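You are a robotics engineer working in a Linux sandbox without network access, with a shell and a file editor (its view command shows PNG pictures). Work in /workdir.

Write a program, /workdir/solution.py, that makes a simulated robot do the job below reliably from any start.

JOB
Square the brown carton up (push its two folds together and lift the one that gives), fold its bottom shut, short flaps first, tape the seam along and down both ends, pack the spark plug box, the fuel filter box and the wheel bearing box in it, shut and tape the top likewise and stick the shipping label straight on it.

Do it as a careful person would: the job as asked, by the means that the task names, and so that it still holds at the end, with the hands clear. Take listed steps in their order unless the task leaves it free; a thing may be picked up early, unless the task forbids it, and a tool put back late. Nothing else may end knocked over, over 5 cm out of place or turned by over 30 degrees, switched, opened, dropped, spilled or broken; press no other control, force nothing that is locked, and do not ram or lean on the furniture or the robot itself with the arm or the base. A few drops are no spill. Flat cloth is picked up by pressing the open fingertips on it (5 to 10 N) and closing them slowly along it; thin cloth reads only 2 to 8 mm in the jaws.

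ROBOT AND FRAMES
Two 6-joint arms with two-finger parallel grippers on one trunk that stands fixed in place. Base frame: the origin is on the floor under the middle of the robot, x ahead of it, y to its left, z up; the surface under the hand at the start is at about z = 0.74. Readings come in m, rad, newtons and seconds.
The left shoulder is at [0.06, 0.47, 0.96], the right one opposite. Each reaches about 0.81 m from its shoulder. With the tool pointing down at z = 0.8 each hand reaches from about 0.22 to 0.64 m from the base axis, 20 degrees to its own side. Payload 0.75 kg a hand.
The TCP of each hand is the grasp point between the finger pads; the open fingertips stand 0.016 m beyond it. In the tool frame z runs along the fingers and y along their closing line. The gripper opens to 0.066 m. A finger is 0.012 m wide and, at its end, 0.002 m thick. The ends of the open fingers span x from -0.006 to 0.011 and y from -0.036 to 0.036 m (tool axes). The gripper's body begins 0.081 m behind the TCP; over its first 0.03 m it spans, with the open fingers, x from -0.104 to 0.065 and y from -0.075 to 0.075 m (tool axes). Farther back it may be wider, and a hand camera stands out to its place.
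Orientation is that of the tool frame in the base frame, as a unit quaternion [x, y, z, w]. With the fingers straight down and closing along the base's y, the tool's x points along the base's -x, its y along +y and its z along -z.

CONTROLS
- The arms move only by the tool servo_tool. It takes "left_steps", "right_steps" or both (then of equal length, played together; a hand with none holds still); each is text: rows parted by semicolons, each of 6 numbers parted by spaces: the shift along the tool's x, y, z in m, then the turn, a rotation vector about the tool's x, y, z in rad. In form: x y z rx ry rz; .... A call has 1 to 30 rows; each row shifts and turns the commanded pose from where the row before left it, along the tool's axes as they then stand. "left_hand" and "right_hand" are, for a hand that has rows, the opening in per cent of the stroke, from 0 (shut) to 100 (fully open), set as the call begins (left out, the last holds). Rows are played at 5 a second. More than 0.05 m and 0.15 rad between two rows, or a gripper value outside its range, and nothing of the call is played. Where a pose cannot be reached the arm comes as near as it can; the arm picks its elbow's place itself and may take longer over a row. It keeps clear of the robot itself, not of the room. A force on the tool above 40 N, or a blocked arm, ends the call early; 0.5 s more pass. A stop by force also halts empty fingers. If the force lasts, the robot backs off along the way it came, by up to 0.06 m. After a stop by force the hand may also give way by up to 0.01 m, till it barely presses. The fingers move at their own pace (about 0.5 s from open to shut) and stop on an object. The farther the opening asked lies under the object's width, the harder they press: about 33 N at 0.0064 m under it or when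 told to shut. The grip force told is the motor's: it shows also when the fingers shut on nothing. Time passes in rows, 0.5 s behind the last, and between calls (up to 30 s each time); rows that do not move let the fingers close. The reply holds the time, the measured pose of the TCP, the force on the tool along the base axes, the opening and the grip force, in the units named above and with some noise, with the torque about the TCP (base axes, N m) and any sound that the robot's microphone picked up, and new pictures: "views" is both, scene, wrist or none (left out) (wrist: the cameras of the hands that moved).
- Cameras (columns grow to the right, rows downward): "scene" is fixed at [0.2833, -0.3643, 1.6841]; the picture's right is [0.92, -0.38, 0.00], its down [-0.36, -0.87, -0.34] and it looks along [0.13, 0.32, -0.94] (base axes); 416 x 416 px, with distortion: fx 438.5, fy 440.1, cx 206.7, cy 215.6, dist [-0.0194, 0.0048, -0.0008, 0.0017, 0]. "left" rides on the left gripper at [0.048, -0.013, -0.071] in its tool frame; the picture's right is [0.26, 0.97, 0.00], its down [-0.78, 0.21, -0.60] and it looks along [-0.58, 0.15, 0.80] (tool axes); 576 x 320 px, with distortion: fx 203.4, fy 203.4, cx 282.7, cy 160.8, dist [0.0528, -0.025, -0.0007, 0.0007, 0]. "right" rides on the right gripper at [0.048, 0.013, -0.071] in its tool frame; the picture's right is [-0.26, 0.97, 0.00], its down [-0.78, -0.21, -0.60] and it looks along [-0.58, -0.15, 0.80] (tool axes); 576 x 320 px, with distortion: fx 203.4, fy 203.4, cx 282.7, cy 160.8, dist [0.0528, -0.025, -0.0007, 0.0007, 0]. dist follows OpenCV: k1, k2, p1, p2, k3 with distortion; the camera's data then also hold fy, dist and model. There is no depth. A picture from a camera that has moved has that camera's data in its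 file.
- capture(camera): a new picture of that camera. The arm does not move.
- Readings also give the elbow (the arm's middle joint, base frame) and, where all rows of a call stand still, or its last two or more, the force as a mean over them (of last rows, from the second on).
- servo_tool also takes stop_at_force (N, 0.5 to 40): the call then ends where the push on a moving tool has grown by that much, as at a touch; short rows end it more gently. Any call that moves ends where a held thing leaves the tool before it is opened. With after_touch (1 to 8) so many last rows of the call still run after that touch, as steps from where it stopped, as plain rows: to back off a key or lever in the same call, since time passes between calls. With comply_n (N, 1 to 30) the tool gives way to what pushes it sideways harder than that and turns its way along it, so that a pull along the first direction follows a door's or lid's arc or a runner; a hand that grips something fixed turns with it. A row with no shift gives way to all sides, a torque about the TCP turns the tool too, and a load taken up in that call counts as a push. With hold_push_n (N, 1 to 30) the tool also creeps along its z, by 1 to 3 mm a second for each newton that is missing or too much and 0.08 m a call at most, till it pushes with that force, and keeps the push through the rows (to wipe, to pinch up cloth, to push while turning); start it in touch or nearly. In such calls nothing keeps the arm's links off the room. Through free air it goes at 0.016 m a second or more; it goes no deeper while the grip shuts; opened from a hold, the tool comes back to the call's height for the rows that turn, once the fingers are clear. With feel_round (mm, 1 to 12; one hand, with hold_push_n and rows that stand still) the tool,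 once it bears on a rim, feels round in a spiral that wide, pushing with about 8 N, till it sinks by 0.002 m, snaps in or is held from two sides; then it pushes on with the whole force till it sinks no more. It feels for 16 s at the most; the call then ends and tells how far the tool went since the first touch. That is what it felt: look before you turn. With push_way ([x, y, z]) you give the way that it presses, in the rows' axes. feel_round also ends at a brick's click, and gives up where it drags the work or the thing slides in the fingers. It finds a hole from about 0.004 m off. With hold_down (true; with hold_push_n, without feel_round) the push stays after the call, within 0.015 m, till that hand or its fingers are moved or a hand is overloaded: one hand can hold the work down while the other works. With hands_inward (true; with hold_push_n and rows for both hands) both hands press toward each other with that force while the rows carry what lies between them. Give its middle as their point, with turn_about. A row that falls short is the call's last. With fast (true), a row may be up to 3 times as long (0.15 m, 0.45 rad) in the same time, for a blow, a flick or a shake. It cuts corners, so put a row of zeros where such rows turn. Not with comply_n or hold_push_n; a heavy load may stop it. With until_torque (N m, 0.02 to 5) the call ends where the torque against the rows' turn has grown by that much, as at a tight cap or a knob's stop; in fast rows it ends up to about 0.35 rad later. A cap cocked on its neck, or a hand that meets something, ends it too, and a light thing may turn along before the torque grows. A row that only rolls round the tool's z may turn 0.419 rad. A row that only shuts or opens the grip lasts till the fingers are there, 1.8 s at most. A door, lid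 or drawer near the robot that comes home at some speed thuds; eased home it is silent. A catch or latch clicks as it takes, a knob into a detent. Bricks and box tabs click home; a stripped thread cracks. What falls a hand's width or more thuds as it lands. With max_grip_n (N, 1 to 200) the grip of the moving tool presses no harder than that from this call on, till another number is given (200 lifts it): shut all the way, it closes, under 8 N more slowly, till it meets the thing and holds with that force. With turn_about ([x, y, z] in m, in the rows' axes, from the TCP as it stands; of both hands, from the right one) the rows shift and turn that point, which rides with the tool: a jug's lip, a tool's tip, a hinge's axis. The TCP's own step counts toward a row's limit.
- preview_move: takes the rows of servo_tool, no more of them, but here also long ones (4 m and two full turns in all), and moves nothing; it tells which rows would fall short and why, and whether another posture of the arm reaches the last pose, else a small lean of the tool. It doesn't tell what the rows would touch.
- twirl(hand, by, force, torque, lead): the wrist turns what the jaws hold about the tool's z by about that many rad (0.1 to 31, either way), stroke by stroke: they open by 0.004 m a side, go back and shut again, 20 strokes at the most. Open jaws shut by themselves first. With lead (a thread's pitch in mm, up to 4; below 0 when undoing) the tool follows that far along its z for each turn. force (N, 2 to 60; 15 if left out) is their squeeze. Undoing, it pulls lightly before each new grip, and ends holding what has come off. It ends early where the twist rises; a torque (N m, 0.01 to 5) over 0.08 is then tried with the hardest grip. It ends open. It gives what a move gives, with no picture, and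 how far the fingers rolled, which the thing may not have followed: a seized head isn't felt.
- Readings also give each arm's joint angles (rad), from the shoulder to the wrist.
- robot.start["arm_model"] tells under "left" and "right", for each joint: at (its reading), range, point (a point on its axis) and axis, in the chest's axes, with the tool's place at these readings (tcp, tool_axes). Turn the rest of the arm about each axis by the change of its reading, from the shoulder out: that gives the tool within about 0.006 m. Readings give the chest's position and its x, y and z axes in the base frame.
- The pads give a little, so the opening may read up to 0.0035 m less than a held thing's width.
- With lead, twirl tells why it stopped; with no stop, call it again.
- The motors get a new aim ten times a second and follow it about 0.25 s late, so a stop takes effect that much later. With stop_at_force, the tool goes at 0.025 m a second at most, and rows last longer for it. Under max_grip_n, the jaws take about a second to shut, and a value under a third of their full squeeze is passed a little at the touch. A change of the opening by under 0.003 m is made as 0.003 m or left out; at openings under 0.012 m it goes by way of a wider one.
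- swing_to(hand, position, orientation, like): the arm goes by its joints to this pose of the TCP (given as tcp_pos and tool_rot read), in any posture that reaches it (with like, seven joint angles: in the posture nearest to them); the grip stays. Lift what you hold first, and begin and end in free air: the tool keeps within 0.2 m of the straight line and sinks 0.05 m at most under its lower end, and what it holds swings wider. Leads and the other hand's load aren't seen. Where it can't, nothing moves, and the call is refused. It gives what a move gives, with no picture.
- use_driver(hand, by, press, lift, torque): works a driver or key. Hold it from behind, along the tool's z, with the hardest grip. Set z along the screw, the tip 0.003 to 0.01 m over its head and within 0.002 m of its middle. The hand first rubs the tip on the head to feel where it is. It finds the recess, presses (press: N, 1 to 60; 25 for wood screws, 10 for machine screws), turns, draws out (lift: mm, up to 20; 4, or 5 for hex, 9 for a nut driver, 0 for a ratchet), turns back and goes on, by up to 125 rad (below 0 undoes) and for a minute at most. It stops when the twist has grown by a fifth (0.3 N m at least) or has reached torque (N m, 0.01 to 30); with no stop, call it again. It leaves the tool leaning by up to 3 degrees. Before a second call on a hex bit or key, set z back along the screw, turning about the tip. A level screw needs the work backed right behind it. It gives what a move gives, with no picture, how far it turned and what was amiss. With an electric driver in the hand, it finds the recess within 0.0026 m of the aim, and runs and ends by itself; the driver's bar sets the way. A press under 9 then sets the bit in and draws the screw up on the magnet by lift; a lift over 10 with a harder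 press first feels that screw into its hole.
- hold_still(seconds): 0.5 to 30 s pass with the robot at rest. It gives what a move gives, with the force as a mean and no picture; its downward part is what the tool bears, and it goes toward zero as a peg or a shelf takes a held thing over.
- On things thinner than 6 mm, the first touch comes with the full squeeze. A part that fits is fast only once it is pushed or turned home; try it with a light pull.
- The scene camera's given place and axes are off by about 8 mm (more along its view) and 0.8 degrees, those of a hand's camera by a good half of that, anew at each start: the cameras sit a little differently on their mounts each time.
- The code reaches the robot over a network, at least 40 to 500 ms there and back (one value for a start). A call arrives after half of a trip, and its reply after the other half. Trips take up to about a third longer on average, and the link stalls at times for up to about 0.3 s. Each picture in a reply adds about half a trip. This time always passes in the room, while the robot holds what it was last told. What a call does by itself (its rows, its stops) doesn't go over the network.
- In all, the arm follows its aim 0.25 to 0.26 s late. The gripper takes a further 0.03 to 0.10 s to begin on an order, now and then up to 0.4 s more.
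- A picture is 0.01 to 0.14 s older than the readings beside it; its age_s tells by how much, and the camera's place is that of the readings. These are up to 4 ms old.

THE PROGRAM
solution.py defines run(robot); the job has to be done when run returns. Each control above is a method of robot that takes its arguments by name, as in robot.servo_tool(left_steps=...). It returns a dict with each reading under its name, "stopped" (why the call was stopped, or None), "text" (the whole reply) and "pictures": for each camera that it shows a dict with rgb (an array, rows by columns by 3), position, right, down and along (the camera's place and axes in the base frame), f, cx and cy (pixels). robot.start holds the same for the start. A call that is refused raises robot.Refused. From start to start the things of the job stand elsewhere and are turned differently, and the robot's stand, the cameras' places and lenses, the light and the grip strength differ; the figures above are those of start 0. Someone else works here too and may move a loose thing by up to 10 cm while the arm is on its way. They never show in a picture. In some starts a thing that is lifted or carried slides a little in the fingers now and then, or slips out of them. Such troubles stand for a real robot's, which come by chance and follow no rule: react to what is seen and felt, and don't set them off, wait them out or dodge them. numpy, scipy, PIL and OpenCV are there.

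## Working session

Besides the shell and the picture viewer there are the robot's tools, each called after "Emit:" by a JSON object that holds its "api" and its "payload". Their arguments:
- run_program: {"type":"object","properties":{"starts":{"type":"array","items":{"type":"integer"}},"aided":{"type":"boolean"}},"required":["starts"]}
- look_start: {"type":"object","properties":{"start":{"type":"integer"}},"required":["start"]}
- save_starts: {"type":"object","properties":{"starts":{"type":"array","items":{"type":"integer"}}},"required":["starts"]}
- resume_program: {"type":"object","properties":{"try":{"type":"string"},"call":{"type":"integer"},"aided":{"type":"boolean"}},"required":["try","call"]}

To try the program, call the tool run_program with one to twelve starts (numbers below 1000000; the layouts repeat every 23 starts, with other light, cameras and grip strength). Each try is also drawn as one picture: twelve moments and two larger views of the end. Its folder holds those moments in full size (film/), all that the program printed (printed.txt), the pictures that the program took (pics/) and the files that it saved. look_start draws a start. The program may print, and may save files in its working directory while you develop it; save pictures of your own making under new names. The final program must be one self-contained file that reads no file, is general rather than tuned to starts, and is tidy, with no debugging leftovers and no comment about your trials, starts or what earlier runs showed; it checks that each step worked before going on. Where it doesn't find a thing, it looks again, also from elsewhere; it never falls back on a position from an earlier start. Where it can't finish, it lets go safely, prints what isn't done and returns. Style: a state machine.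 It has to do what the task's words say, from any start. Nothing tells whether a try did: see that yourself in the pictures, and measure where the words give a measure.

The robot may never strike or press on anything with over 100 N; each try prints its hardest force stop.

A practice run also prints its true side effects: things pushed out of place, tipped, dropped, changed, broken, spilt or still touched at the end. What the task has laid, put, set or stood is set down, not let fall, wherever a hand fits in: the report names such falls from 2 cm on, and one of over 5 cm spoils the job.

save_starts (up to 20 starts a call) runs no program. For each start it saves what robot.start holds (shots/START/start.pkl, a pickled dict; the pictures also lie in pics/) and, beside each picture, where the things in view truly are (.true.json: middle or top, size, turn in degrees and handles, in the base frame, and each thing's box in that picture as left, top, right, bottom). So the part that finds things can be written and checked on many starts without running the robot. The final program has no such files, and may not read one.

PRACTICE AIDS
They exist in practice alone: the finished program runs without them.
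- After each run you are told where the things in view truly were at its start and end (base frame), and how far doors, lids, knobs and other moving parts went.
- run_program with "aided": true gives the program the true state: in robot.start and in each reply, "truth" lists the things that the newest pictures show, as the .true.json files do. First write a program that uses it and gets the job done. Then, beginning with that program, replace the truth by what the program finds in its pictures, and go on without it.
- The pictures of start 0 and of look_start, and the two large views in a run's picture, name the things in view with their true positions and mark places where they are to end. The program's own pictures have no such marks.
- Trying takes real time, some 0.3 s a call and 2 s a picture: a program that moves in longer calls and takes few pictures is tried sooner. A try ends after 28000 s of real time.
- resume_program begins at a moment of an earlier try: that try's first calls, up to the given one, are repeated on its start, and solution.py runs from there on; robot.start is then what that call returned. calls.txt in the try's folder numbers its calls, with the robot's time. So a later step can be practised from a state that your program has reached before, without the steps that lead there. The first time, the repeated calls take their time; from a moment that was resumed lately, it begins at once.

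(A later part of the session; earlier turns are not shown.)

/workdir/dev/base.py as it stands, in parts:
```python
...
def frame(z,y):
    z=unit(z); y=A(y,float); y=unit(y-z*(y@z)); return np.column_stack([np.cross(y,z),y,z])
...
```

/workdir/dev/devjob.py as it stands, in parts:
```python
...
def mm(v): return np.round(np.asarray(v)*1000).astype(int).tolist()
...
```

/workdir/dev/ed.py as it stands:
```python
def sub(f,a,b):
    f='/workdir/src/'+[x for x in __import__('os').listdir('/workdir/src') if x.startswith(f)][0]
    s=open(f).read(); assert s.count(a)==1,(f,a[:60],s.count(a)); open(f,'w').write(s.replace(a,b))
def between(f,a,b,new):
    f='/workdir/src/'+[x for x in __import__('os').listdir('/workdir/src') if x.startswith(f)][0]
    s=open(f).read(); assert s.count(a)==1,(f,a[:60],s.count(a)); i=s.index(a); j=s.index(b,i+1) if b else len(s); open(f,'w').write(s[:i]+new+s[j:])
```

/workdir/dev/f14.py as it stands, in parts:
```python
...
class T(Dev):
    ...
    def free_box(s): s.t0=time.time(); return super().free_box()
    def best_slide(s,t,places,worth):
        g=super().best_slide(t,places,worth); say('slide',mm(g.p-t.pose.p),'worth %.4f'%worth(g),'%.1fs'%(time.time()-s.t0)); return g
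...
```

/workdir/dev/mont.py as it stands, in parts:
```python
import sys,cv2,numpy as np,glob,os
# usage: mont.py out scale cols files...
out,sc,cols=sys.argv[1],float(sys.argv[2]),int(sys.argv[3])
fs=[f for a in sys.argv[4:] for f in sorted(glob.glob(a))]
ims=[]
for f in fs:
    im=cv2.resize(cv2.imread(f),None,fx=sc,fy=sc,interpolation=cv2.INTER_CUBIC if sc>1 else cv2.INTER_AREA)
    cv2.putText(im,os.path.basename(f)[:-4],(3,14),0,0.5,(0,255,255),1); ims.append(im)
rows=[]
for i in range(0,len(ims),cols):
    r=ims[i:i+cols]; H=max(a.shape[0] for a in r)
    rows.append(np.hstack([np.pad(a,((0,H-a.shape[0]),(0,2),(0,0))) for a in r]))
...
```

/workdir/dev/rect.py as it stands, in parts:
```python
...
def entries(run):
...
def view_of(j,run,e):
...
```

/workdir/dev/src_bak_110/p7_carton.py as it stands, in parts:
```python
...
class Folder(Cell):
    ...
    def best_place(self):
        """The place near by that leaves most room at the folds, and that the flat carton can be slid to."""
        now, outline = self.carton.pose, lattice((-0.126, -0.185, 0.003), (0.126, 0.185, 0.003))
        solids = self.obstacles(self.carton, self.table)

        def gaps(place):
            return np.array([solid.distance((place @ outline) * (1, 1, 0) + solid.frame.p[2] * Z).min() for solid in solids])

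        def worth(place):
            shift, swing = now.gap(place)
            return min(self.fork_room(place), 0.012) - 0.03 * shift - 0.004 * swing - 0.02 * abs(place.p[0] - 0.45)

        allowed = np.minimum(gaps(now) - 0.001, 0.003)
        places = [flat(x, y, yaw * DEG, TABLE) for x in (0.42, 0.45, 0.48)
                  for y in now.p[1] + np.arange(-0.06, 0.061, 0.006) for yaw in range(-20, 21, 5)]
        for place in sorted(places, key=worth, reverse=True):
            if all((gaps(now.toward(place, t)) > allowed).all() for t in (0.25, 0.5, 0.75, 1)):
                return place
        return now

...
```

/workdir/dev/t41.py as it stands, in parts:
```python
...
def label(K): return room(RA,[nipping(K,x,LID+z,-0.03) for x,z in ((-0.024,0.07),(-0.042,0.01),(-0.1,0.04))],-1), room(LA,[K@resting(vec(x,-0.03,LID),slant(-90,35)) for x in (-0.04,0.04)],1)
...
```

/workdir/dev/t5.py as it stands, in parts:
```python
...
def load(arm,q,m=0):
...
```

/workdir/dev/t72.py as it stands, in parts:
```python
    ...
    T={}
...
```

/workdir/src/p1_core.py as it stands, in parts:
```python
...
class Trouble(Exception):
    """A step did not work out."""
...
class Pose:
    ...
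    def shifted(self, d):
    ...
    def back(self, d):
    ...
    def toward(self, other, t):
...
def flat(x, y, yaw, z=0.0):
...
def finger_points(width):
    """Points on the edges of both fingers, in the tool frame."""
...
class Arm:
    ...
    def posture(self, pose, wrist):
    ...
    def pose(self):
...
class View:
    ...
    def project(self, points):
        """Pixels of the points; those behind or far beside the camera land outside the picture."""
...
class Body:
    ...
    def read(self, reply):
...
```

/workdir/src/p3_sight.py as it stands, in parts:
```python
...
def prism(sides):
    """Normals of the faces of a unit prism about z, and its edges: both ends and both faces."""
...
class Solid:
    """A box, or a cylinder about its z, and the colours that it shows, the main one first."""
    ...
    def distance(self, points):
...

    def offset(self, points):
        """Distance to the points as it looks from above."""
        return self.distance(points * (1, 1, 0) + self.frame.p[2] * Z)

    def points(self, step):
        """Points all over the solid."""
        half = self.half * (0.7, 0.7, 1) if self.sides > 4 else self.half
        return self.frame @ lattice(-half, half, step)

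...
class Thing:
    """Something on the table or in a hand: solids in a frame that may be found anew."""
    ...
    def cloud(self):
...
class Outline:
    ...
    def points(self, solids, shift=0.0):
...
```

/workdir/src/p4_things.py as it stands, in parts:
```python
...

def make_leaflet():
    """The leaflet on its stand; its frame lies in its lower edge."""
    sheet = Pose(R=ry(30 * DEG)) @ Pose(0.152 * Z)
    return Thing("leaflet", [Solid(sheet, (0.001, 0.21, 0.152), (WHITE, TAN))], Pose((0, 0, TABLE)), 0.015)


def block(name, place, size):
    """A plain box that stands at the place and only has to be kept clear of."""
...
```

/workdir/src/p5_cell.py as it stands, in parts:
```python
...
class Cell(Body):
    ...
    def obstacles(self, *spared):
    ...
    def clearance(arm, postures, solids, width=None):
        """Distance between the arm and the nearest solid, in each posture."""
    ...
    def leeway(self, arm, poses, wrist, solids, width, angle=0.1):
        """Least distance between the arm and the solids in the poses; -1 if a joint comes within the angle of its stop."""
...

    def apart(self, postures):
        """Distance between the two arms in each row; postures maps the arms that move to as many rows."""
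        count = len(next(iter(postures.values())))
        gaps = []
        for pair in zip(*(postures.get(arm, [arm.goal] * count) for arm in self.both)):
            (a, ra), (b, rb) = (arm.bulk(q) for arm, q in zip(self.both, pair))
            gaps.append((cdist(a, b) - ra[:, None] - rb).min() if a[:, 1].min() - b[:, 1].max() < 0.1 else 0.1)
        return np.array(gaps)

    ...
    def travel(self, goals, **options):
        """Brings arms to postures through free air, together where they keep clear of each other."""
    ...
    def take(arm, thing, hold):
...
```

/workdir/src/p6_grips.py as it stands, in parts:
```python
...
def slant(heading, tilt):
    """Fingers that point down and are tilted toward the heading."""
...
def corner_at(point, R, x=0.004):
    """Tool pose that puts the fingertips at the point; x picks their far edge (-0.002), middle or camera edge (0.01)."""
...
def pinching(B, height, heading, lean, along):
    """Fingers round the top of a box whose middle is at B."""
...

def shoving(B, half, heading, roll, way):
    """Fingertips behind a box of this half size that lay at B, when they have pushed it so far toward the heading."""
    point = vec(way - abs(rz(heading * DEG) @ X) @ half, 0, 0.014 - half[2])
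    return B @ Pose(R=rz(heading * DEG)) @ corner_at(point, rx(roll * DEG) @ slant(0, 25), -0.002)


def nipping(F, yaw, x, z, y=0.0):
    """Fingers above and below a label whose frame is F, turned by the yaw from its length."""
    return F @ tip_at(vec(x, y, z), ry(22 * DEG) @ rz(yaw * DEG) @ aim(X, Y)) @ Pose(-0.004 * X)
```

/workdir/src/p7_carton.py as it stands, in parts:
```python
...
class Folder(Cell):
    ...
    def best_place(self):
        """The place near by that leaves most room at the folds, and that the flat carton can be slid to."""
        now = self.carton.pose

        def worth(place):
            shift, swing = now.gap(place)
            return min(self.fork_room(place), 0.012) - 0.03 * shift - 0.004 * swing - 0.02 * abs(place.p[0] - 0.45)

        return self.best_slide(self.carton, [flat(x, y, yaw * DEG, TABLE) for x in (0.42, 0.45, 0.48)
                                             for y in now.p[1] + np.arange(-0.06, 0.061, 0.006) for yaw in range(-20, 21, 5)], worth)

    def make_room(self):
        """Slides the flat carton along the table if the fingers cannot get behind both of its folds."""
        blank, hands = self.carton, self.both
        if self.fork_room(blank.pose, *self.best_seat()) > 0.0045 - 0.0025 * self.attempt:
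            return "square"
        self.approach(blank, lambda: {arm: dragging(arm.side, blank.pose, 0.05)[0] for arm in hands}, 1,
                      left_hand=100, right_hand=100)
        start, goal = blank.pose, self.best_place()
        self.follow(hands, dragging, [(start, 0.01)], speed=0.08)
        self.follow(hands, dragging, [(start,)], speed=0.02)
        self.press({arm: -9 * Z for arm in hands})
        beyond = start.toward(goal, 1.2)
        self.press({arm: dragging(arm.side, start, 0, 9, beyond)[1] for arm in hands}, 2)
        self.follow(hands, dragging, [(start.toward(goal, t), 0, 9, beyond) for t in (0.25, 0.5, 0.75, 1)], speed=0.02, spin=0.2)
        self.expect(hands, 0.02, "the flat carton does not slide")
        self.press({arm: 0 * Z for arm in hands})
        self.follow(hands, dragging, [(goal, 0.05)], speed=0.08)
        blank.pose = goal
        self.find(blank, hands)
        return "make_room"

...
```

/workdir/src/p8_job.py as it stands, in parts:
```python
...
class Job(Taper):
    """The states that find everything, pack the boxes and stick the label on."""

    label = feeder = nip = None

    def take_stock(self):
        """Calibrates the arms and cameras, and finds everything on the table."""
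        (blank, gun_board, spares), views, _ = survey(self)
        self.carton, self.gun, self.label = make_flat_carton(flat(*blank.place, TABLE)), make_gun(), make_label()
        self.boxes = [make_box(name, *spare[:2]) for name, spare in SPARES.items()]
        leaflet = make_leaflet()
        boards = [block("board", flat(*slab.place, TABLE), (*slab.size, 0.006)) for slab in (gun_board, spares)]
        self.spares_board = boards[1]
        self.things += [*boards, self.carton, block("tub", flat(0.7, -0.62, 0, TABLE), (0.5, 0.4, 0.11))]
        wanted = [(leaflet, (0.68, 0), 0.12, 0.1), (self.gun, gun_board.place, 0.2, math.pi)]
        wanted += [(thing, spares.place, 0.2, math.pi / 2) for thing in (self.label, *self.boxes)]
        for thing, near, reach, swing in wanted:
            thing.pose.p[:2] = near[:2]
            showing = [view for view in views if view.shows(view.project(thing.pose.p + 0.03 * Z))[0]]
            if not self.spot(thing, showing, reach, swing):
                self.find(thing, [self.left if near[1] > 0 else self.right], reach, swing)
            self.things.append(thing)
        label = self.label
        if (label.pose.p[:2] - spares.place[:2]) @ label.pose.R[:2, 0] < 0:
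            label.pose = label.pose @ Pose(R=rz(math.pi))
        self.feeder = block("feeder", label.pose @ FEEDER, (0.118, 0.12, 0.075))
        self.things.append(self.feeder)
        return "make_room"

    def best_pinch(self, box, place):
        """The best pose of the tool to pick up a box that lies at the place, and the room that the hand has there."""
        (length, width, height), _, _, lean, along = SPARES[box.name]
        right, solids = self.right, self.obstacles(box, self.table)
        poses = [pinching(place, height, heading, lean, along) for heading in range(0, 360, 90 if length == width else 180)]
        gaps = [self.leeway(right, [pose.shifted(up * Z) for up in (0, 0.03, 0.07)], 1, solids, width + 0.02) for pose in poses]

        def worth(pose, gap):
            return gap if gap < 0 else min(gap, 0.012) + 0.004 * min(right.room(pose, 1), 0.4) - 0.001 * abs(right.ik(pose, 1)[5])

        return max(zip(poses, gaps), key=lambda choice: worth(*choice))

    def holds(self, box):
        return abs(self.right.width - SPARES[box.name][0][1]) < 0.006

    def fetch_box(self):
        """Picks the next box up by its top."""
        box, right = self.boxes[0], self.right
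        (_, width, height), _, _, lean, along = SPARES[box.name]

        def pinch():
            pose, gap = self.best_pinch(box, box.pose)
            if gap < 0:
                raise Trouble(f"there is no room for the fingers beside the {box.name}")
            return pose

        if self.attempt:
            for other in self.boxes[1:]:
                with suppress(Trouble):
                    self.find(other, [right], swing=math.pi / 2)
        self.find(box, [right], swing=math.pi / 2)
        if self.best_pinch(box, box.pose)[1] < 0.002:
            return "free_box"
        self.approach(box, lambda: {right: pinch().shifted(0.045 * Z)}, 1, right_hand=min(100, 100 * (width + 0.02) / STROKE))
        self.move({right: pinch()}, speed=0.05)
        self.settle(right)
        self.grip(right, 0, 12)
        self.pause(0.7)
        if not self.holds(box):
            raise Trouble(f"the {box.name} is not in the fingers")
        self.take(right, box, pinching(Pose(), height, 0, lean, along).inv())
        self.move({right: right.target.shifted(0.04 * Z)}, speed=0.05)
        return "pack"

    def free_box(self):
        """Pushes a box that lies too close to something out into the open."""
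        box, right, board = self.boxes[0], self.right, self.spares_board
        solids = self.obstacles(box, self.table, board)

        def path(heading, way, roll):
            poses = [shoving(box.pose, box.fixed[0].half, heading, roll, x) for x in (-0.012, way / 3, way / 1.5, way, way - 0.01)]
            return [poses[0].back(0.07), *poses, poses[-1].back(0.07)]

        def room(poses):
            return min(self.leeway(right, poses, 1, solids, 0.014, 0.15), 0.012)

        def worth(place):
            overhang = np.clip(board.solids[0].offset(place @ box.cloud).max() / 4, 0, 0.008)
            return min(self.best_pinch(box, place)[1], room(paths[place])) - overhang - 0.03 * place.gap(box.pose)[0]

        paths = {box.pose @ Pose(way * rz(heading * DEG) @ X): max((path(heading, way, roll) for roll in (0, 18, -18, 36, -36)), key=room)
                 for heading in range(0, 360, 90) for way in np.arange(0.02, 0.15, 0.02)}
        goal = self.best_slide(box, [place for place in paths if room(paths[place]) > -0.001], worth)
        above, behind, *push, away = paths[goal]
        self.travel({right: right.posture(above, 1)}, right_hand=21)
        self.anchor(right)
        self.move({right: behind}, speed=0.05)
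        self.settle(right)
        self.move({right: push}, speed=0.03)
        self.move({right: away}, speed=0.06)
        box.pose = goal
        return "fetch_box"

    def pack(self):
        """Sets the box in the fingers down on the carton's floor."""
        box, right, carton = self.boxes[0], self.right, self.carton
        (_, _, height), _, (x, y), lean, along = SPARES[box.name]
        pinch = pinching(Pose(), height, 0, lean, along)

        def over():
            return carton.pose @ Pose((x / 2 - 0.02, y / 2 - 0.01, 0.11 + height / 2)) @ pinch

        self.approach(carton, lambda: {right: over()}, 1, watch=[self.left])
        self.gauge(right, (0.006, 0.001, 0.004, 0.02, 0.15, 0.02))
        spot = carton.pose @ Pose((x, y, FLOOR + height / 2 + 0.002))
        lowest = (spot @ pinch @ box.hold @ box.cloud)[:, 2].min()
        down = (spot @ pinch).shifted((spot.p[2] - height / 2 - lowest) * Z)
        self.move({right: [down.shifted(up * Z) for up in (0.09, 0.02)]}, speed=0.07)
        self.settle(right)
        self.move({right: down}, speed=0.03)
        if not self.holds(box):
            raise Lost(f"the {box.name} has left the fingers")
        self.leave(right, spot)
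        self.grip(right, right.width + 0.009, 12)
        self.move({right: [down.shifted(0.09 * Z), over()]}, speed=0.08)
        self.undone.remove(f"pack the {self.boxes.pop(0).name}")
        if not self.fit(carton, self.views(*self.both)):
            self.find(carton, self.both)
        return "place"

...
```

Emit:
{"api": "resume_program", "payload": {"try": "111_start64", "call": 293, "aided": true}}

```text
start 64: the program ran to its end; ended at 593 s after 104 calls; force stops 0; side effects: none; picture: runs/113_start64/film.png
truly, at the start (base frame, m): spark plug box middle [0.295, -0.321, 0.759], turned -88.0 degrees; brown carton inside top [0.361, 0.114, 0.818], turned -102.0 degrees; fuel filter box middle [0.371, -0.343, 0.763], turned -88.0 degrees; wheel bearing box middle [0.371, -0.233, 0.758], turned -88.0 degrees; shipping label middle [0.499, -0.302, 0.821], turned -88.0 degrees; brown carton front bottom flap middle [0.318, 0.123, 0.742], turned to 0.0 degrees (shut 90.0, open 0.0); brown carton left bottom flap middle [0.329, 0.157, 0.748], turned to 0.0 degrees (shut 90.0, open 0.0); brown carton back bottom flap middle [0.286, -0.023, 0.751], turned to 0.0 degrees (shut 90.0, open 0.0); brown carton left wall middle [0.412, 0.139, 0.748], turned to 2.0 degrees (shut 90.0, open 0.0); brown carton back wall middle [0.373, -0.042, 0.751], turned to 178.0 degrees (shut 90.0, open 0.0); brown carton front top flap middle [0.492, 0.085, 0.742], turned to 0.0 degrees (shut 90.0, open 0.0); brown carton left top flap middle [0.495, 0.12, 0.748], turned to 0.0 degrees (shut 90.0, open 0.0); brown carton back top flap middle [0.46, -0.061, 0.751], turned to 0.0 degrees (shut 90.0, open 0.0); spares board middle [0.418, -0.286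, 0.743], turned -88.0 degrees; label feeder middle [0.525, -0.301, 0.783], turned -88.0 degrees; red tape gun middle [0.501, 0.345, 0.775], turned 2.0 degrees
truly, at the end (base frame, m): brown carton middle [0.308, 0.093, 0.792], turned 22.0 degrees; spark plug box middle [0.365, 0.046, 0.76], turned -159.0 degrees; brown carton inside top [0.337, 0.022, 0.748], turned 22.0 degrees; fuel filter box middle [0.445, -0.343, 0.763], turned -90.0 degrees; wheel bearing box middle [0.373, -0.234, 0.758], turned -88.0 degrees; shipping label middle [0.504, -0.303, 0.821], turned -88.0 degrees; spares board middle [0.421, -0.287, 0.743], turned -88.0 degrees; label feeder middle [0.53, -0.302, 0.783], turned -88.0 degrees; brown carton back top flap middle [0.384, -0.079, 0.86], turned to -63.3 degrees (shut 90.0, open 0.0); brown carton back wall middle [0.371, -0.047, 0.792], turned to 92.5 degrees (shut 90.0, open 0.0); washing tub middle [0.62, -0.565, 0.79], turned 180.0 degrees; beige work shorts middle [0.635, -0.562, 0.777], its own corners (two of the hem, then the upper outer ends) [[0.646, -0.514, 0.745], [0.528, -0.519, 0.745], [0.514, -0.628, 0.747], [0.664, -0.654, 0.747]], the middle of its top edge [0.559, -0.583, 0.745], 18% lying open; brown carton back bottom flap middle [0.357, -0.012, 0.742], turned to 90.2 degrees (shut 90.0, open 0.0); brown carton left top flap middle [0.236, -0.019, 0.877], turned to 0.2 degrees (shut 90.0, open 0.0); brown carton left wall middle [0.236, -0.019, 0.792], turned to 87.5 degrees (shut 90.0, open 0.0); brown carton front top flap middle [0.296, 0.125, 0.86], turned to -64.0 degrees (shut 90.0, open 0.0)
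truly, parts that move: brown carton front bottom flap turns from 90 (shut) to 0 (open) degrees: 0 at the start, 0 to 90.2 on the way, 90.2 at the end; brown carton left bottom flap turns from 90 (shut) to 0 (open) degrees: 0 at the start, 0 to 89.9 on the way, 89.9 at the end; brown carton back bottom flap turns from 90 (shut) to 0 (open) degrees: 0 at the start, 0 to 90.2 on the way, 90.2 at the end; brown carton left wall turns from 90 (shut) to 0 (open) degrees: 2 at the start, 2 to 87.5 on the way, 87.5 at the end; brown carton back wall turns from 90 (shut) to 0 (open) degrees: 178 at the start, 92.5 to 178 on the way, 92.5 at the end; brown carton front top flap turns from 90 (shut) to 0 (open) degrees: 0 at the start, -64 to 0 on the way, -64 at the end; brown carton left top flap turns from 90 (shut) to 0 (open) degrees: 0 at the start, 0 to 0.2 on the way, 0.2 at the end; brown carton back top flap turns from 90 (shut) to 0 (open) degrees: 0 at the start, -63.3 to 0 on the way, -63.3 at the end
In fetch_box: a hand is held up by something.
In free_box: a hand is held up by something.
In free_box: the fuel filter box cannot be slid anywhere.
Not done: pack the fuel filter box; pack the wheel bearing box; shut and tape its top; stick the label straight on it.
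```

```bash
cd /workdir; grep -v "fit carton" runs/113_start64/log.txt | cut -c1-150; cd dev; python3 t72.py ../runs/113*
```

```text
RESUMED (np.float64(0.0), '112_start64', 'ck_293_fetch_box.pkl')
== fetch_box top call 293 t454
 296 fit fuel f ok v2 0.75/28 d2,2.5 [372, -341, 763] h-90.0 TRUE [371, -343, 763] y-88
goal [444, -338, 763]
 304 fit fuel f ok v2 0.58/77 d3,0.1 [445, -341, 763] h-89.9 TRUE [442, -342, 763] y-90
 307 fit spark  ok v2 0.80/66 d1,0.9 [295, -320, 759] h93.0 TRUE [295, -321, 759] y-88
goal [293, -280, 759]
 318 fit spark  ok v2 0.68/100 d1,0.6 [293, -282, 759] h93.6 TRUE [293, -282, 759] y-87
 321 fit spark  ok v2 0.70/104 d0,0.0 [293, -282, 759] h93.6 TRUE [293, -282, 759] y-87
 324 exp a hand is held up by s: r[-11, -2, 22] F[-5, -6, 4]
TROUBLE fetch_box top call 324 a hand is held up by something ['p1_core.py", line 502, in settle', 'p1_core.py", line 475, in expect']
TRUE [340, 23, 792] h22.1 s2.1 Bt-63 Fb90 Ft-64 Lb90
== fetch_box top call 333 t512
 337 fit fuel f ok v2 0.61/93 d1,2.3 [444, -342, 763] h-92.2 TRUE [442, -342, 763] y-90
 340 fit wheel  ok v2 0.85/113 d1,0.6 [370, -232, 758] h92.2 TRUE [371, -233, 758] y-88
 343 fit spark  ok v2 0.75/106 d0,0.2 [293, -282, 759] h93.4 TRUE [293, -282, 759] y-87
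 347 fit spark  ok v2 0.86/58 d1,1.1 [292, -281, 759] h92.3 TRUE [293, -282, 759] y-87
== pack top call 354 t539
 360 gauge [0, 0, -1] [-0.3, -0.8, 0.0] [] TRUE [-1, -1, 3] yaw0 tilt1
== place top call 371 t559
== fetch_box top call 371 t559
 374 fit fuel f ok v2 0.66/103 d0,0.3 [444, -342, 763] h-91.9 TRUE [442, -342, 763] y-90
== free_box top call 375 t566
slide [-1, -20, 0] worth -0.0177 0.9s
 378 exp a hand is held up by s: r[-14, 20, 6] F[-26, 10, 22]
TROUBLE free_box top call 378 a hand is held up by something ['p8_job.py", line 280, in free_box', 'p1_core.py", line 502, in settle', 'p1_core.py", l
TRUE [340, 23, 792] h22.1 s2.1 Bb90 Bt-63 Ft-64 Lb90 Rb90
== fetch_box top call 387 t585
 390 fit wheel  ok v2 0.86/106 d3,0.5 [373, -233, 758] h92.7 TRUE [373, -234, 758] y-88
 393 fit fuel f ok v2 0.62/102 d3,0.2 [446, -343, 763] h-92.1 TRUE [445, -343, 763] y-90
== free_box top call 394 t592
TROUBLE free_box top call 394 the fuel filter box cannot be slid anywhere ['p8_job.py", line 275, in free_box', 'p5_cell.py", line 53, in best_slide']
TRUE [340, 23, 792] h22.1 s2.1 Bb90 Bt-63 Ft-64
END t592 wall 121 calls 397 undone 4
113_start64 spark [32, 13, 12] y-1 t4 fuel  [-40, -376, 15] y-22 t0 wheel [-66, -249, 10] y-20 t0
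```

```bash
cd /workdir/dev; cat > t73.py <<'E'
from rect import *
j,n=pickle.load(open(glob.glob('/workdir/runs/113_start64/ck_375_free*')[0],'rb'))
box=j.boxes[0]; r=j.right; print(mm(j.feeder.pose.p),j.feeder.pose.yaw/DEG,mm(j.label.pose.p),mm(box.pose.p),box.pose.yaw/DEG)
def near(P,w=0.014):
    if r.room(P,1)<0.15: return 'X%.0f'%(r.room(P,1)/DEG)
    d={t.name:j.clearance(r,[r.ik(P,1)],t.solids,w)[0] for t in j.things if t not in (box,j.table) and t.name!='board'}; k=min(d,key=d.get); return '%s%.0f'%(k[:4],d[k]*1000)
for hd in (0,180):
  for roll in (0,18,-18,36,-36,48,-48):
    P=[shoving(box.pose,box.fixed[0].half,hd,roll,x) for x in (-0.012,0.02,0.05,0.08,0.11,0.14)]
    print(hd,roll,*[near(p) for p in [P[0].back(0.07)]+P])
for w in np.arange(-0.14,0.15,0.02): print('%.2f:%.0f'%(w,1000*j.best_pinch(box,box.pose@Pose(w*X))[1]),end=' ')
E
python3 t73.py; cd ..; ls runs/113_start64/p03[78]*.png | xargs -n1 basename | tr '\n' ' '; P=runs/113_start64; python3 dev/mont.py v/a.png 1.3 2 $P/p0379_scene.png $P/p0381_right.png
```

```text
[524, -299, 745] 2.566598469019273 [498, -301, 821] [444, -342, 763] -91.90640562737676
0 0 labe2 feed-9 feed-13 feed-10 feed-10 feed-6 tub-19
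0 18 labe4 feed-1 feed0 labe1 labe1 labe2 tub-3
0 -18 feed-8 feed-19 feed-24 feed-23 feed-23 feed-19 tub-22
0 36 X5 whee2 labe-0 labe-0 labe0 tub3 tub-1
0 -36 X-57 X6 feed-31 feed-37 feed-37 feed-30 tub-24
0 48 cart21 whee-6 whee0 whee6 labe13 tub4 tub-0
0 -48 X-57 X-7 X-1 X3 X6 X8 tub-26
180 0 tub-8 tub-24 tub-17 tub-12 feed-7 feed-10 feed-12
180 18 tub-24 tub-39 tub-34 feed-19 feed-19 feed-23 feed-23
180 -18 tub16 tub-7 tub-5 tub-2 labe2 labe1 labe1
180 36 tub-32 tub-53 tub-44 feed-25 feed-33 feed-34 feed-37
180 -36 tub36 tub4 tub4 labe8 labe6 labe-0 labe-0
180 48 X7 tub-52 tub-44 feed-25 feed-36 feed-37 X8
180 -48 tub47 tub9 tub16 feed13 feed10 X3 X-7
-0.14:14 -0.12:14 -0.10:-6 -0.08:-20 -0.06:-20 -0.04:-19 -0.02:-18 0.00:-18 0.02:-16 0.04:-9 0.06:2 0.08:-8 0.10:-27 0.12:-34 0.14:-33 p0370_right.png p0373_scene.png p0374_right.png p0379_scene.png p0380_left.png p0381_right.png p0389_scene.png (543, 1294, 3) 2
```

View /workdir/v/a.png

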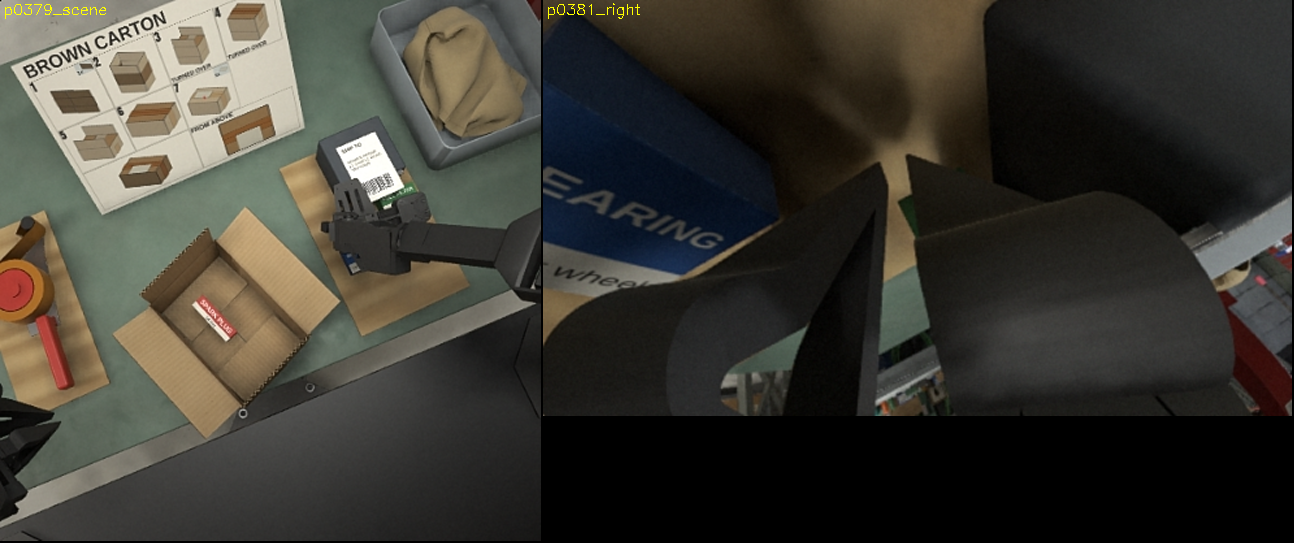

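```bash
cd /workdir/dev; cat > t74.py <<'E'
from rect import *
run='113_start64'; j,n=pickle.load(open(glob.glob('/workdir/runs/%s/ck_375_free*'%run)[0],'rb')); E=entries(run); r=j.right; F=j.feeder.pose
for k in range(375,379):
    j.read(E[k]); P=r.pose; L=F.inv()@(P@finger_points(r.width)); band=abs(L[:,2]-0.072)<0.006
    print(k,E[k]['call'],mm(F.inv()@(P@vec(0,0,TIP))),E[k].get('right_ft_force'),'finger max x at plate height',mm(L[band][np.argsort(-L[band][:,0])[:2]]) if band.any() else '')
print([ (t['name'],t.get('size'),t['centre']) for t in E[379]['truth'] if 'feeder' in t['name'] or 'label' in t['name'] or 'tub' in t['name']])
import json
S=[]
for f in glob.glob('/workdir/shots/*/pics/*scene.true.json'):
    T=json.load(open(f)); T=T if isinstance(T,list) else T.get('things',T)
    for t in T:
        if 'tub' in t['name']: S.append((t.get('centre') or t.get('middle'),t.get('size'),t.get('yaw')))
print(len(S),sorted({str(s) for s in S}))
# overlay feeder on views
ims=[]
j,n=pickle.load(open(glob.glob('/workdir/runs/%s/ck_293_fetch*'%run)[0],'rb'))
for k in range(293,394):
    if k in (304,337,374,381):
        v=view_of(j,run,E[k]); im=cv2.resize(v.rgb,None,fx=1.4,fy=1.4)
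        for s in j.feeder.solids+j.label.solids:
            _,a,b,_,_=prism(4)
            for p,q in zip(a,b):
                for uv in v.project(s.frame@(np.linspace(p,q,14)*s.half)): cv2.circle(im,tuple((uv*1.4).astype(int).tolist()),1,(255,255,0),-1)
        ims.append(im)
    else: j.read(E[k])
cv2.imwrite('/workdir/v/a.png',np.vstack([np.hstack(ims[:2]),np.hstack(ims[2:])])[...,::-1])
E
python3 t74.py
```

```text
375 hold_still [-125, -34, 93] [5.3, 3.4, -3.1] finger max x at plate height 
376 servo_tool [-96, 41, 74] [-7.5, -8.0, 1.2] finger max x at plate height [[-86, 50, 73], [-88, 50, 72]]
377 swing_to [-95, 40, 74] [-7.2, -5.1, 2.0] finger max x at plate height [[-85, 48, 73], [-87, 49, 72]]
378 servo_tool [-91, 31, 20] [-25.6, 9.9, 21.7] finger max x at plate height [[-75, 79, 71], [-85, 33, 67]]
[('shipping label', [0.076, 0.114, 0.0], [0.5, -0.302, 0.821]), ('label feeder', [0.12, 0.118, 0.075], [0.526, -0.301, 0.783])]
0 []
```

View /workdir/v/a.png

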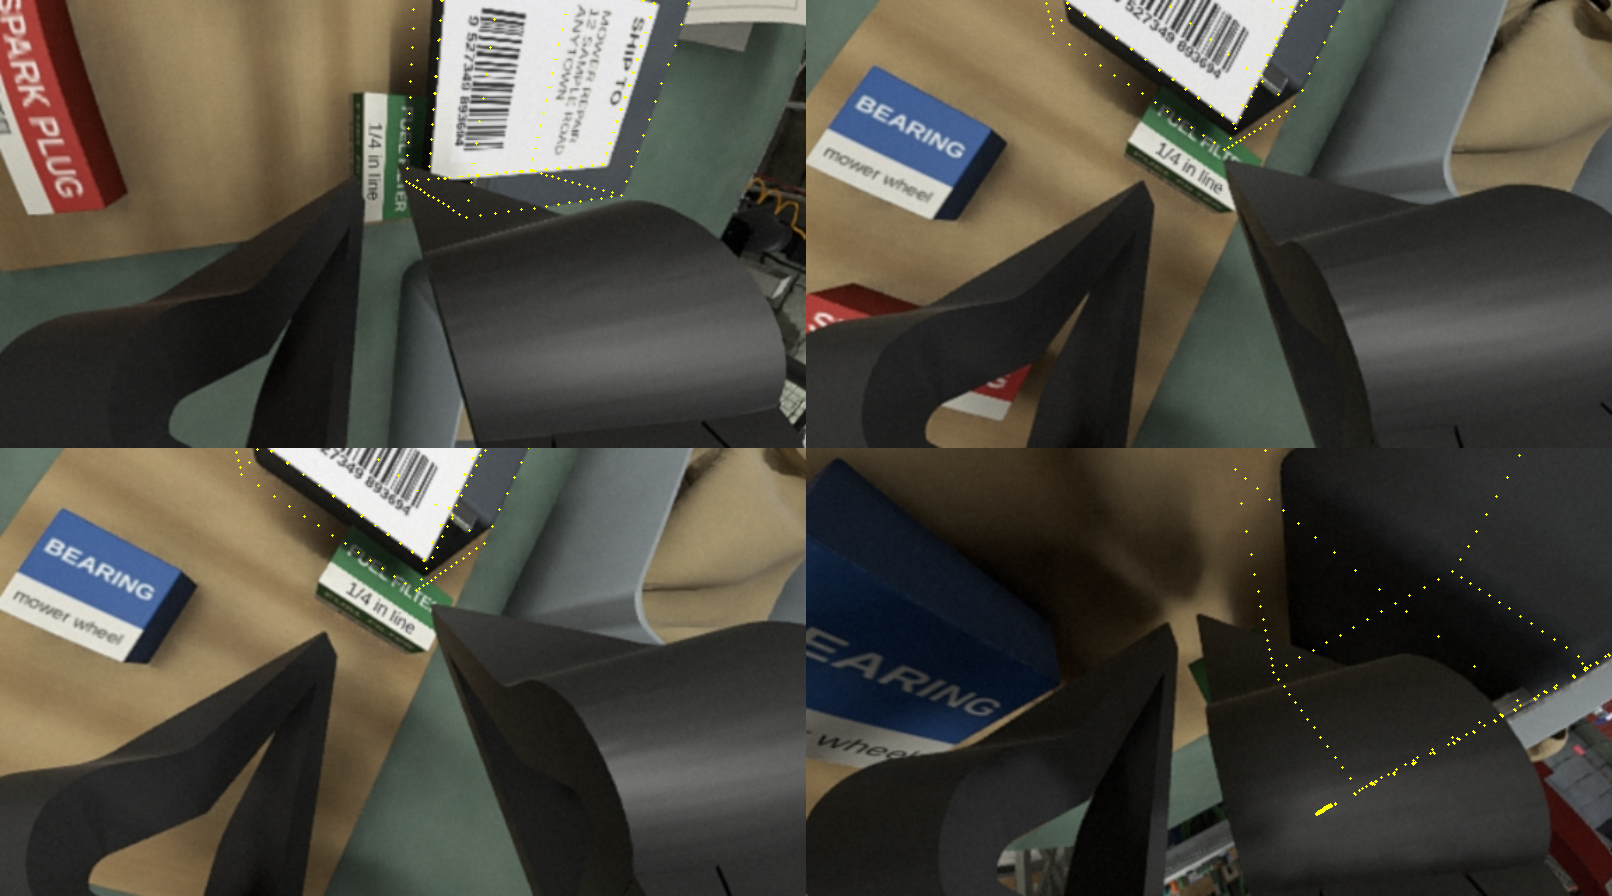

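```bash
cd /workdir/dev; python3 - <<'E'
import pickle,glob,json
S={}
for f in glob.glob('/workdir/runs/077_start*/log.pkl'):
    with open(f,'rb') as h:
        while True:
            try: e=pickle.load(h)
            except EOFError: break
            for t in e.get('truth') or []:
                if 'tub' in t['name'] or 'feeder' in t['name']: S.setdefault(int(f.split('start')[1].split('/')[0]),{})[t['name'][:5]]=(t['centre'][:2],t['yaw'])+((t.get('size'),) if 'tub' in t['name'] else ())
for k in sorted(S): print(k,S[k])
E
```

```text
0 {'label': ([0.567, -0.316], -89.0), 'washi': ([0.67, -0.565], 180.0, [0.3, 0.27, 0.1])}
2 {'label': ([0.597, -0.303], -91.0), 'washi': ([0.67, -0.565], 180.0, [0.3, 0.27, 0.1])}
4 {'label': ([0.529, -0.337], -88.0), 'washi': ([0.62, -0.615], 180.0, [0.3, 0.27, 0.1])}
6 {'label': ([0.595, -0.291], -89.0), 'washi': ([0.67, -0.565], 180.0, [0.3, 0.27, 0.1])}
7 {'label': ([0.57, -0.291], -88.0), 'washi': ([0.67, -0.565], 180.0, [0.3, 0.27, 0.1])}
8 {'label': ([0.374, -0.477], -176.0), 'washi': ([0.67, -0.565], 180.0, [0.3, 0.27, 0.1])}
9 {'label': ([0.569, -0.296], -88.0), 'washi': ([0.67, -0.565], 180.0, [0.3, 0.27, 0.1])}
10 {'label': ([0.596, -0.36], -92.0)}
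15 {'label': ([0.592, -0.289], -86.0), 'washi': ([0.67, -0.565], 180.0, [0.3, 0.27, 0.1])}
18 {'label': ([0.525, -0.301], -88.0), 'washi': ([0.62, -0.565], 180.0, [0.3, 0.27, 0.1])}
```

```bash
cd /workdir/dev; python3 - <<'E'
from ed import *
between('p6','def shoving(','def nipping(','''def shoving(back, way, tilt, roll, spin):
    """Fingertips that have pushed a box so far; back lay at the foot of the face that they push, its x along the push."""
    R = rx(roll * DEG) @ slant(0, tilt) @ rz(spin * DEG)
    return back @ corner_at(vec(way - abs(X @ R) @ (0.006, 0.007, 0), 0, 0.014), R)


''')
between('p5','    def best_slide(','    def apart(','''    def slides(self, thing, places, worth):
        """Those of the places that a thing can be slid to without meeting another, the worthiest first."""
        now, solids = thing.pose, self.obstacles(thing, self.table)

        def gaps(place):
            return np.array([solid.distance(place @ thing.cloud).min() for solid in solids])

        allowed = np.minimum(gaps(now) - 0.001, 0.005)
        for place in sorted(places, key=worth, reverse=True):
            if all((gaps(now.toward(place, t)) > allowed).all() for t in (0.25, 0.5, 0.75, 1)):
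                yield place

''')
between('p3','    def offset(self','    def points(self, step)','')
between('p7','        return self.best_slide(','    def make_room','''        places = [flat(x, y, yaw * DEG, TABLE) for x in (0.42, 0.45, 0.48)
                  for y in now.p[1] + np.arange(-0.06, 0.061, 0.006) for yaw in range(-20, 21, 5)]
        return next(self.slides(self.carton, places, worth), now)

''')
sub('p4','def make_leaflet():','''def make_feeder(place):
    """The label feeder, with the room under the end of the label that stands out from it."""
    parts = [Solid(Pose(0.0375 * Z), (0.059, 0.06, 0.0375)), Solid(Pose((-0.071, 0, 0.065)), (0.012, 0.038, 0.01))]
    return Thing("feeder", parts, place)


def make_leaflet():''')
sub('p8','block("feeder", label.pose @ FEEDER, (0.118, 0.12, 0.075))','make_feeder(label.pose @ FEEDER)')
between('p8','    def free_box(self):','        self.travel({right: right.posture(above','''    def best_shove(self, box):
        """A place with room for the fingers that a box can be pushed to, and the tool's poses for that."""
        right, half, board = self.right, box.fixed[0].half, self.spares_board.solids[0]
        solids, pushes = self.obstacles(box), {}
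        for side, veer, way in itertools.product(range(0, 360, 90), (0, 8, -8), np.arange(0.02, 0.15, 0.02)):
            face = Pose(R=rz(side * DEG)) @ Pose((-half[side // 90 % 2], 0, -half[2]))
            back = box.pose @ face @ Pose(R=rz(veer * DEG))
            place = back @ Pose(way * X) @ face.inv()
            gap = self.best_pinch(box, place)[1]
            if gap > 0.004:
                overhang = np.clip(board.distance(place @ box.cloud[box.cloud[:, 2] < 0]).max() / 4, 0, 0.008)
                pushes[place] = min(gap, 0.012) - overhang - 0.03 * way - 0.0001 * abs(veer), back, way

        def path(back, way, *lean):
            poses = [shoving(back, x, *lean) for x in (-0.014, way / 3, way / 1.5, way, way - 0.01)]
            return [poses[0].back(0.07), *poses, poses[-1].back(0.07)]

        def room(poses):
            return min(self.leeway(right, poses, 1, solids, 0.01), 0.005)

        leans = list(itertools.product((25, 40), (0, 15, -15, 30, -30, 45, -45), range(0, 360, 90)))
        for place in self.slides(box, pushes, lambda place: pushes[place][0]):
            poses = max((path(*pushes[place][1:], *lean) for lean in leans), key=room)
            if room(poses) > 0.002:
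                return place, poses
        raise Trouble(f"the {box.name} lies where the fingers cannot get at it")

    def free_box(self):
        """Pushes a box that lies too close to something out into the open."""
        box, right = self.boxes[0], self.right
        goal, (above, behind, *push, away) = self.best_shove(box)
''')
sub('p8','right_hand=21)','right_hand=15)')
E
cat > t73.py <<'E'
from rect import *
def world(run,ck):
    j,n=pickle.load(open(glob.glob('/workdir/runs/%s/ck_*_%s.pkl'%(run,ck))[0],'rb'))
    return j
for run in sys.argv[1:]:
  for which in (0,1,2):
    f=sorted(glob.glob('/workdir/runs/%s/ck_*_fetch_box.pkl'%run))[0]; j,n=pickle.load(open(f,'rb'))
    F=j.feeder.pose; j.things.remove(j.feeder); j.feeder=make_feeder(F); j.things.append(j.feeder)
    for b in j.boxes[:which]: j.things.remove(b)
    box=j.boxes[which]; half=box.fixed[0].half; home=box.pose; L=F.inv()@home.p
    print(run,box.name,'home gap %.0f'%(1000*j.best_pinch(box,home)[1]))
    if not which: continue
    for g in (0,0.008,0.018,0.03):
        row=[]
        for y in L[1]+np.array([-0.04,0,0.04]):
            box.pose=Pose(F@vec(-0.055-g-half[1],y,L[2]),home.R); t0=time.time()
            if j.best_pinch(box,box.pose)[1]>0.002: row.append('free'); continue
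            try: goal,P=j.best_shove(box); row.append('%s z%s %.0fs'%(mm(F.R.T@(goal.p-box.pose.p))[:2],np.round(P[0].R[:,2],1).tolist(),time.time()-t0))
            except Trouble: row.append('NONE %.0fs'%(time.time()-t0))
        print('  g',g,' | '.join(row))
E
python3 t73.py 111_start64 > ../v/d1.txt & python3 t73.py 107_start6 > ../v/d2.txt; wait; cat ../v/d1.txt ../v/d2.txt
```

```text
111_start64 spark plug box home gap 14
111_start64 fuel filter box home gap 22
  g 0 NONE 2s | NONE 3s | NONE 4s
  g 0.008 NONE 3s | [0, 120] z[0.6, 0.4, -0.6] 2s | [0, 80] z[0.6, 0.4, -0.6] 1s
  g 0.018 NONE 3s | [0, 120] z[0.6, 0.4, -0.6] 3s | [0, 80] z[0.4, 0.4, -0.8] 2s
  g 0.03 NONE 3s | [22, 118] z[0.5, 0.4, -0.8] 3s | [16, 79] z[0.5, 0.4, -0.8] 2s
111_start64 wheel bearing box home gap 13
  g 0 [-13, 79] z[0.6, 0.5, -0.6] 3s | NONE 3s | free
  g 0.008 [1, 80] z[0.4, 0.4, -0.8] 2s | [1, 40] z[0.4, 0.4, -0.8] 2s | free
  g 0.018 [1, 80] z[0.4, 0.4, -0.8] 3s | [1, 40] z[0.4, 0.4, -0.8] 2s | free
  g 0.03 free | free | free
107_start6 spark plug box home gap 14
107_start6 fuel filter box home gap 20
  g 0 NONE 1s | NONE 1s | NONE 3s
  g 0.008 NONE 1s | NONE 1s | NONE 2s
  g 0.018 NONE 1s | NONE 1s | NONE 1s
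  g 0.03 NONE 1s | NONE 1s | NONE 1s
107_start6 wheel bearing box home gap 13
  g 0 [0, 80] z[0.6, 0.4, -0.6] 1s | [0, 40] z[0.6, 0.4, -0.6] 2s | free
  g 0.008 [0, 80] z[0.6, 0.4, -0.6] 2s | [0, 40] z[0.6, 0.4, -0.6] 2s | free
  g 0.018 [-6, -20] z[0.2, -0.4, -0.9] 2s | [0, 40] z[0.6, 0.4, -0.6] 2s | free
  g 0.03 free | free | free
```

```bash
cd /workdir/dev; cat > t75.py <<'E'
from rect import *
run=sys.argv[1]; g=float(sys.argv[2]); dy=float(sys.argv[3])
f=sorted(glob.glob('/workdir/runs/%s/ck_*_fetch_box.pkl'%run))[0]; j,n=pickle.load(open(f,'rb'))
F=j.feeder.pose; j.things.remove(j.feeder); j.feeder=make_feeder(F); j.things.append(j.feeder); j.things.remove(j.boxes[0])
box=j.boxes[1]; half=box.fixed[0].half; L=F.inv()@box.pose.p; box.pose=Pose(F@vec(-0.055-g-half[1],L[1]+dy,L[2]),box.pose.R); r=j.right; print(mm(box.pose.p),mm(F.p))
def near(PP,w=0.01):
    if min(r.room(P,1) for P in PP)<0.1: return (-1,'X')
    d={t.name:j.clearance(r,[r.ik(P,1) for P in PP],t.solids,w) for t in j.things if t is not box}; k=min(d,key=lambda k:d[k].min()); return (round(d[k].min(),4),k[:5]+str(d[k].argmin()))
for side in (0,180):
    face=Pose(R=rz(side*DEG))@Pose((-half[0],0,-half[2])); back=box.pose@face
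    print(side,np.round(back.R[:2,0]),['%.0f'%(1000*j.best_pinch(box,back@Pose(w*X)@face.inv())[1]) for w in np.arange(0.02,0.17,0.02)])
    for way in (0.06,0.12):
        out=[]
        for lean in itertools.product((25,40),(0,15,-15,30,-30,45,-45),range(0,360,90)):
            P=[shoving(back,x,*lean) for x in (-0.014,way/3,way/1.5,way,way-0.01)]; out.append((*near([P[0].back(0.07),*P,P[-1].back(0.07)]),lean))
        print('  ',way,sorted(out,reverse=True)[:4],sum(o[0]==-1 for o in out))
E
python3 t75.py 107_start6 0.018 0 | sed 's/np.float64//g'; python3 t75.py 111_start64 0.018 -0.04| sed 's/np.float64//g'
```

```text
[506, -332, 763] [596, -295, 745]
0 [ 0. -1.] ['-12', '-12', '-2', '2', '-16', '-35', '-52', '-52']
   0.06 [((0.007), 'feede4', (25, 30, 270)), ((0.0068), 'wheel1', (25, 30, 90)), ((0.0005), 'wheel1', (25, 45, 270)), ((-0.0), 'carto0', (25, 30, 180))] 25
   0.12 [((0.0028), 'tub4', (25, 30, 90)), ((0.0005), 'wheel1', (25, 45, 270)), ((0.0003), 'tub4', (25, 30, 270)), ((-0.0009), 'board4', (25, 45, 90))] 25
180 [-0.  1.] ['-12', '-12', '-8', '-8', '2', '5', '7', '12']
   0.06 [((-0.0335), 'tub1', (25, -45, 90)), ((-0.0357), 'tub1', (25, -45, 270)), ((-0.0363), 'tub1', (25, -45, 0)), ((-0.039), 'tub1', (25, -30, 90))] 13
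   0.12 [((-0.0335), 'tub1', (25, -45, 90)), ((-0.0357), 'tub1', (25, -45, 270)), ((-0.0363), 'tub1', (25, -45, 0)), ((-0.039), 'tub1', (25, -30, 90))] 15
[436, -379, 763] [524, -299, 745]
0 [ 0. -1.] ['-2', '-2', '-20', '-34', '-35', '-37', '-37', '-37']
   0.06 [((0.008), 'feede1', (25, 30, 90)), ((0.0075), 'wheel1', (25, 45, 270)), ((0.0055), 'wheel1', (25, 45, 0)), ((0.0044), 'carto0', (25, 30, 180))] 11
   0.12 [((0.0045), 'tub4', (25, 45, 270)), ((0.0042), 'tub4', (25, 30, 90)), ((0.0041), 'tub4', (25, 45, 0)), ((0.0038), 'label2', (25, 30, 270))] 11
180 [-0.  1.] ['-12', '-9', '-12', '-12', '-9', '-9', '2', '5']
   0.06 [((0.005), 'tub1', (25, -45, 90)), ((0.0047), 'tub1', (25, -45, 180)), ((0.0047), 'tub1', (25, -45, 0)), ((0.003), 'tub1', (25, -30, 90))] 6
   0.12 [((0.005), 'tub1', (25, -45, 90)), ((0.0047), 'tub1', (25, -45, 180)), ((0.0047), 'tub1', (25, -45, 0)), ((0.003), 'tub1', (25, -30, 90))] 7
```

```bash
cd /workdir/dev; python3 - <<'E'
from ed import *
between('p8','    def best_pinch(self','    def holds(','''    def best_pinch(self, box, place):
        """How a box that lies at the place is best picked up: the room that the hand has, its pose, and where it grips."""
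        (length, width, height), _, _, lean, usual = SPARES[box.name]
        right, solids, pinches = self.right, self.obstacles(box, self.table), {}
        for heading, along in itertools.product(range(0, 360, 90 if length == width else 180), (usual, 0.012 - length / 2)):
            pose = pinching(place, height, heading, lean, along)
            gap = self.leeway(right, [pose.shifted(up * Z) for up in (0, 0.03, 0.07)], 1, solids, width + 0.016)
            ease = 0.004 * min(right.room(pose, 1), 0.4) - 0.001 * abs(right.ik(pose, 1)[5]) if gap > 0 else -0.004
            pinches[gap, pose, along] = min(gap, 0.012) + ease - 0.005 * (along != usual)
        return max(pinches, key=pinches.get)

''')
sub('p8',"""            pose, gap = self.best_pinch(box, box.pose)
            if gap < 0:
""","""            gap, pose, self.along = self.best_pinch(box, box.pose)
            if gap < -0.002:
""")
sub('p8',"""        (_, width, height), _, _, lean, along = SPARES[box.name]

        def pinch""","""        (_, width, height), _, _, lean, _ = SPARES[box.name]

        def pinch""")
sub('p8',"if self.best_pinch(box, box.pose)[1] < 0.002:","if self.best_pinch(box, box.pose)[0] < 0:")
sub('p8',"right_hand=min(100, 100 * (width + 0.02) / STROKE))","right_hand=100 * (width + 0.016) / STROKE)")
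sub('p8',"self.take(right, box, pinching(Pose(), height, 0, lean, along).inv())","self.take(right, box, pinching(Pose(), height, 0, lean, self.along).inv())")
sub('p8',"""        (_, _, height), _, (x, y), lean, along = SPARES[box.name]
        pinch = pinching(Pose(), height, 0, lean, along)""","""        (_, _, height), _, (x, y), lean, _ = SPARES[box.name]
        pinch = pinching(Pose(), height, 0, lean, self.along)""")
sub('p8',"""    label = feeder = nip = None
""","""    label = feeder = None
    along = 0.0                                   # how far from its middle the fingers hold a box
    nip = 0.0                                     # how far they are turned from the label's length
""")
sub('p8',"""[1]
            if gap > 0.004:""","""[0]
            if gap > 0.002:""")
sub('p8',"np.arange(0.02, 0.15, 0.02)","np.arange(0.02, 0.15, 0.015)")
E
sed -i 's/best_pinch(box,home)\[1\]/best_pinch(box,home)[0]/; s/best_pinch(box,box.pose)\[1\]>0.002/best_pinch(box,box.pose)[0]>0/' t73.py
python3 t73.py 111_start64 108_start31 > ../v/d1.txt & python3 t73.py 107_start6 107_start0 > ../v/d2.txt; wait; cat ../v/d1.txt ../v/d2.txt | sed -E 's/ z\[[^]]*\]//g'
```

```text
111_start64 spark plug box home gap 14
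111_start64 fuel filter box home gap 22
  g 0 NONE 3s | NONE 4s | NONE 4s
  g 0.008 NONE 3s | [0, 95] 2s | [0, 65] 1s
  g 0.018 [0, 140] 2s | [0, 95] 4s | [0, 50] 3s
  g 0.03 NONE 4s | [20, 109] 3s | [14, 64] 2s
111_start64 wheel bearing box home gap 13
  g 0 [1, 65] 3s | [0, 20] 2s | free
  g 0.008 [1, 65] 2s | [0, 20] 2s | free
  g 0.018 free | free | free
  g 0.03 free | free | free
108_start31 spark plug box home gap 14
108_start31 fuel filter box home gap 22
  g 0 [-79, 14] 2s | NONE 7s | NONE 6s
  g 0.008 [-94, 16] 1s | NONE 9s | [-25, -138] 6s
  g 0.018 [-123, 21] 1s | [-8, -19] 2s | [-14, -64] 5s
  g 0.03 [-123, 21] 1s | free | [-10, -34] 3s
108_start31 wheel bearing box home gap 13
  g 0 [-14, 79] 7s | [0, 35] 7s | free
  g 0.008 [0, 80] 11s | [0, 35] 4s | free
  g 0.018 free | free | free
  g 0.03 free | free | free
107_start6 spark plug box home gap 14
107_start6 fuel filter box home gap 22
  g 0 NONE 1s | NONE 2s | NONE 3s
  g 0.008 NONE 1s | NONE 2s | NONE 3s
  g 0.018 NONE 2s | NONE 2s | NONE 2s
  g 0.03 NONE 2s | NONE 3s | NONE 2s
107_start6 wheel bearing box home gap 13
  g 0 [0, 65] 2s | free | free
  g 0.008 [0, 65] 2s | free | free
  g 0.018 free | free | free
  g 0.03 free | free | free
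107_start0 spark plug box home gap 14
107_start0 fuel filter box home gap 22
  g 0 NONE 2s | NONE 3s | NONE 5s
  g 0.008 NONE 2s | NONE 2s | NONE 3s
  g 0.018 NONE 2s | NONE 3s | NONE 3s
  g 0.03 NONE 2s | NONE 5s | [11, 49] 3s
107_start0 wheel bearing box home gap 13
  g 0 NONE 5s | free | free
  g 0.008 NONE 7s | free | free
  g 0.018 free | free | free
  g 0.03 free | free | free
```

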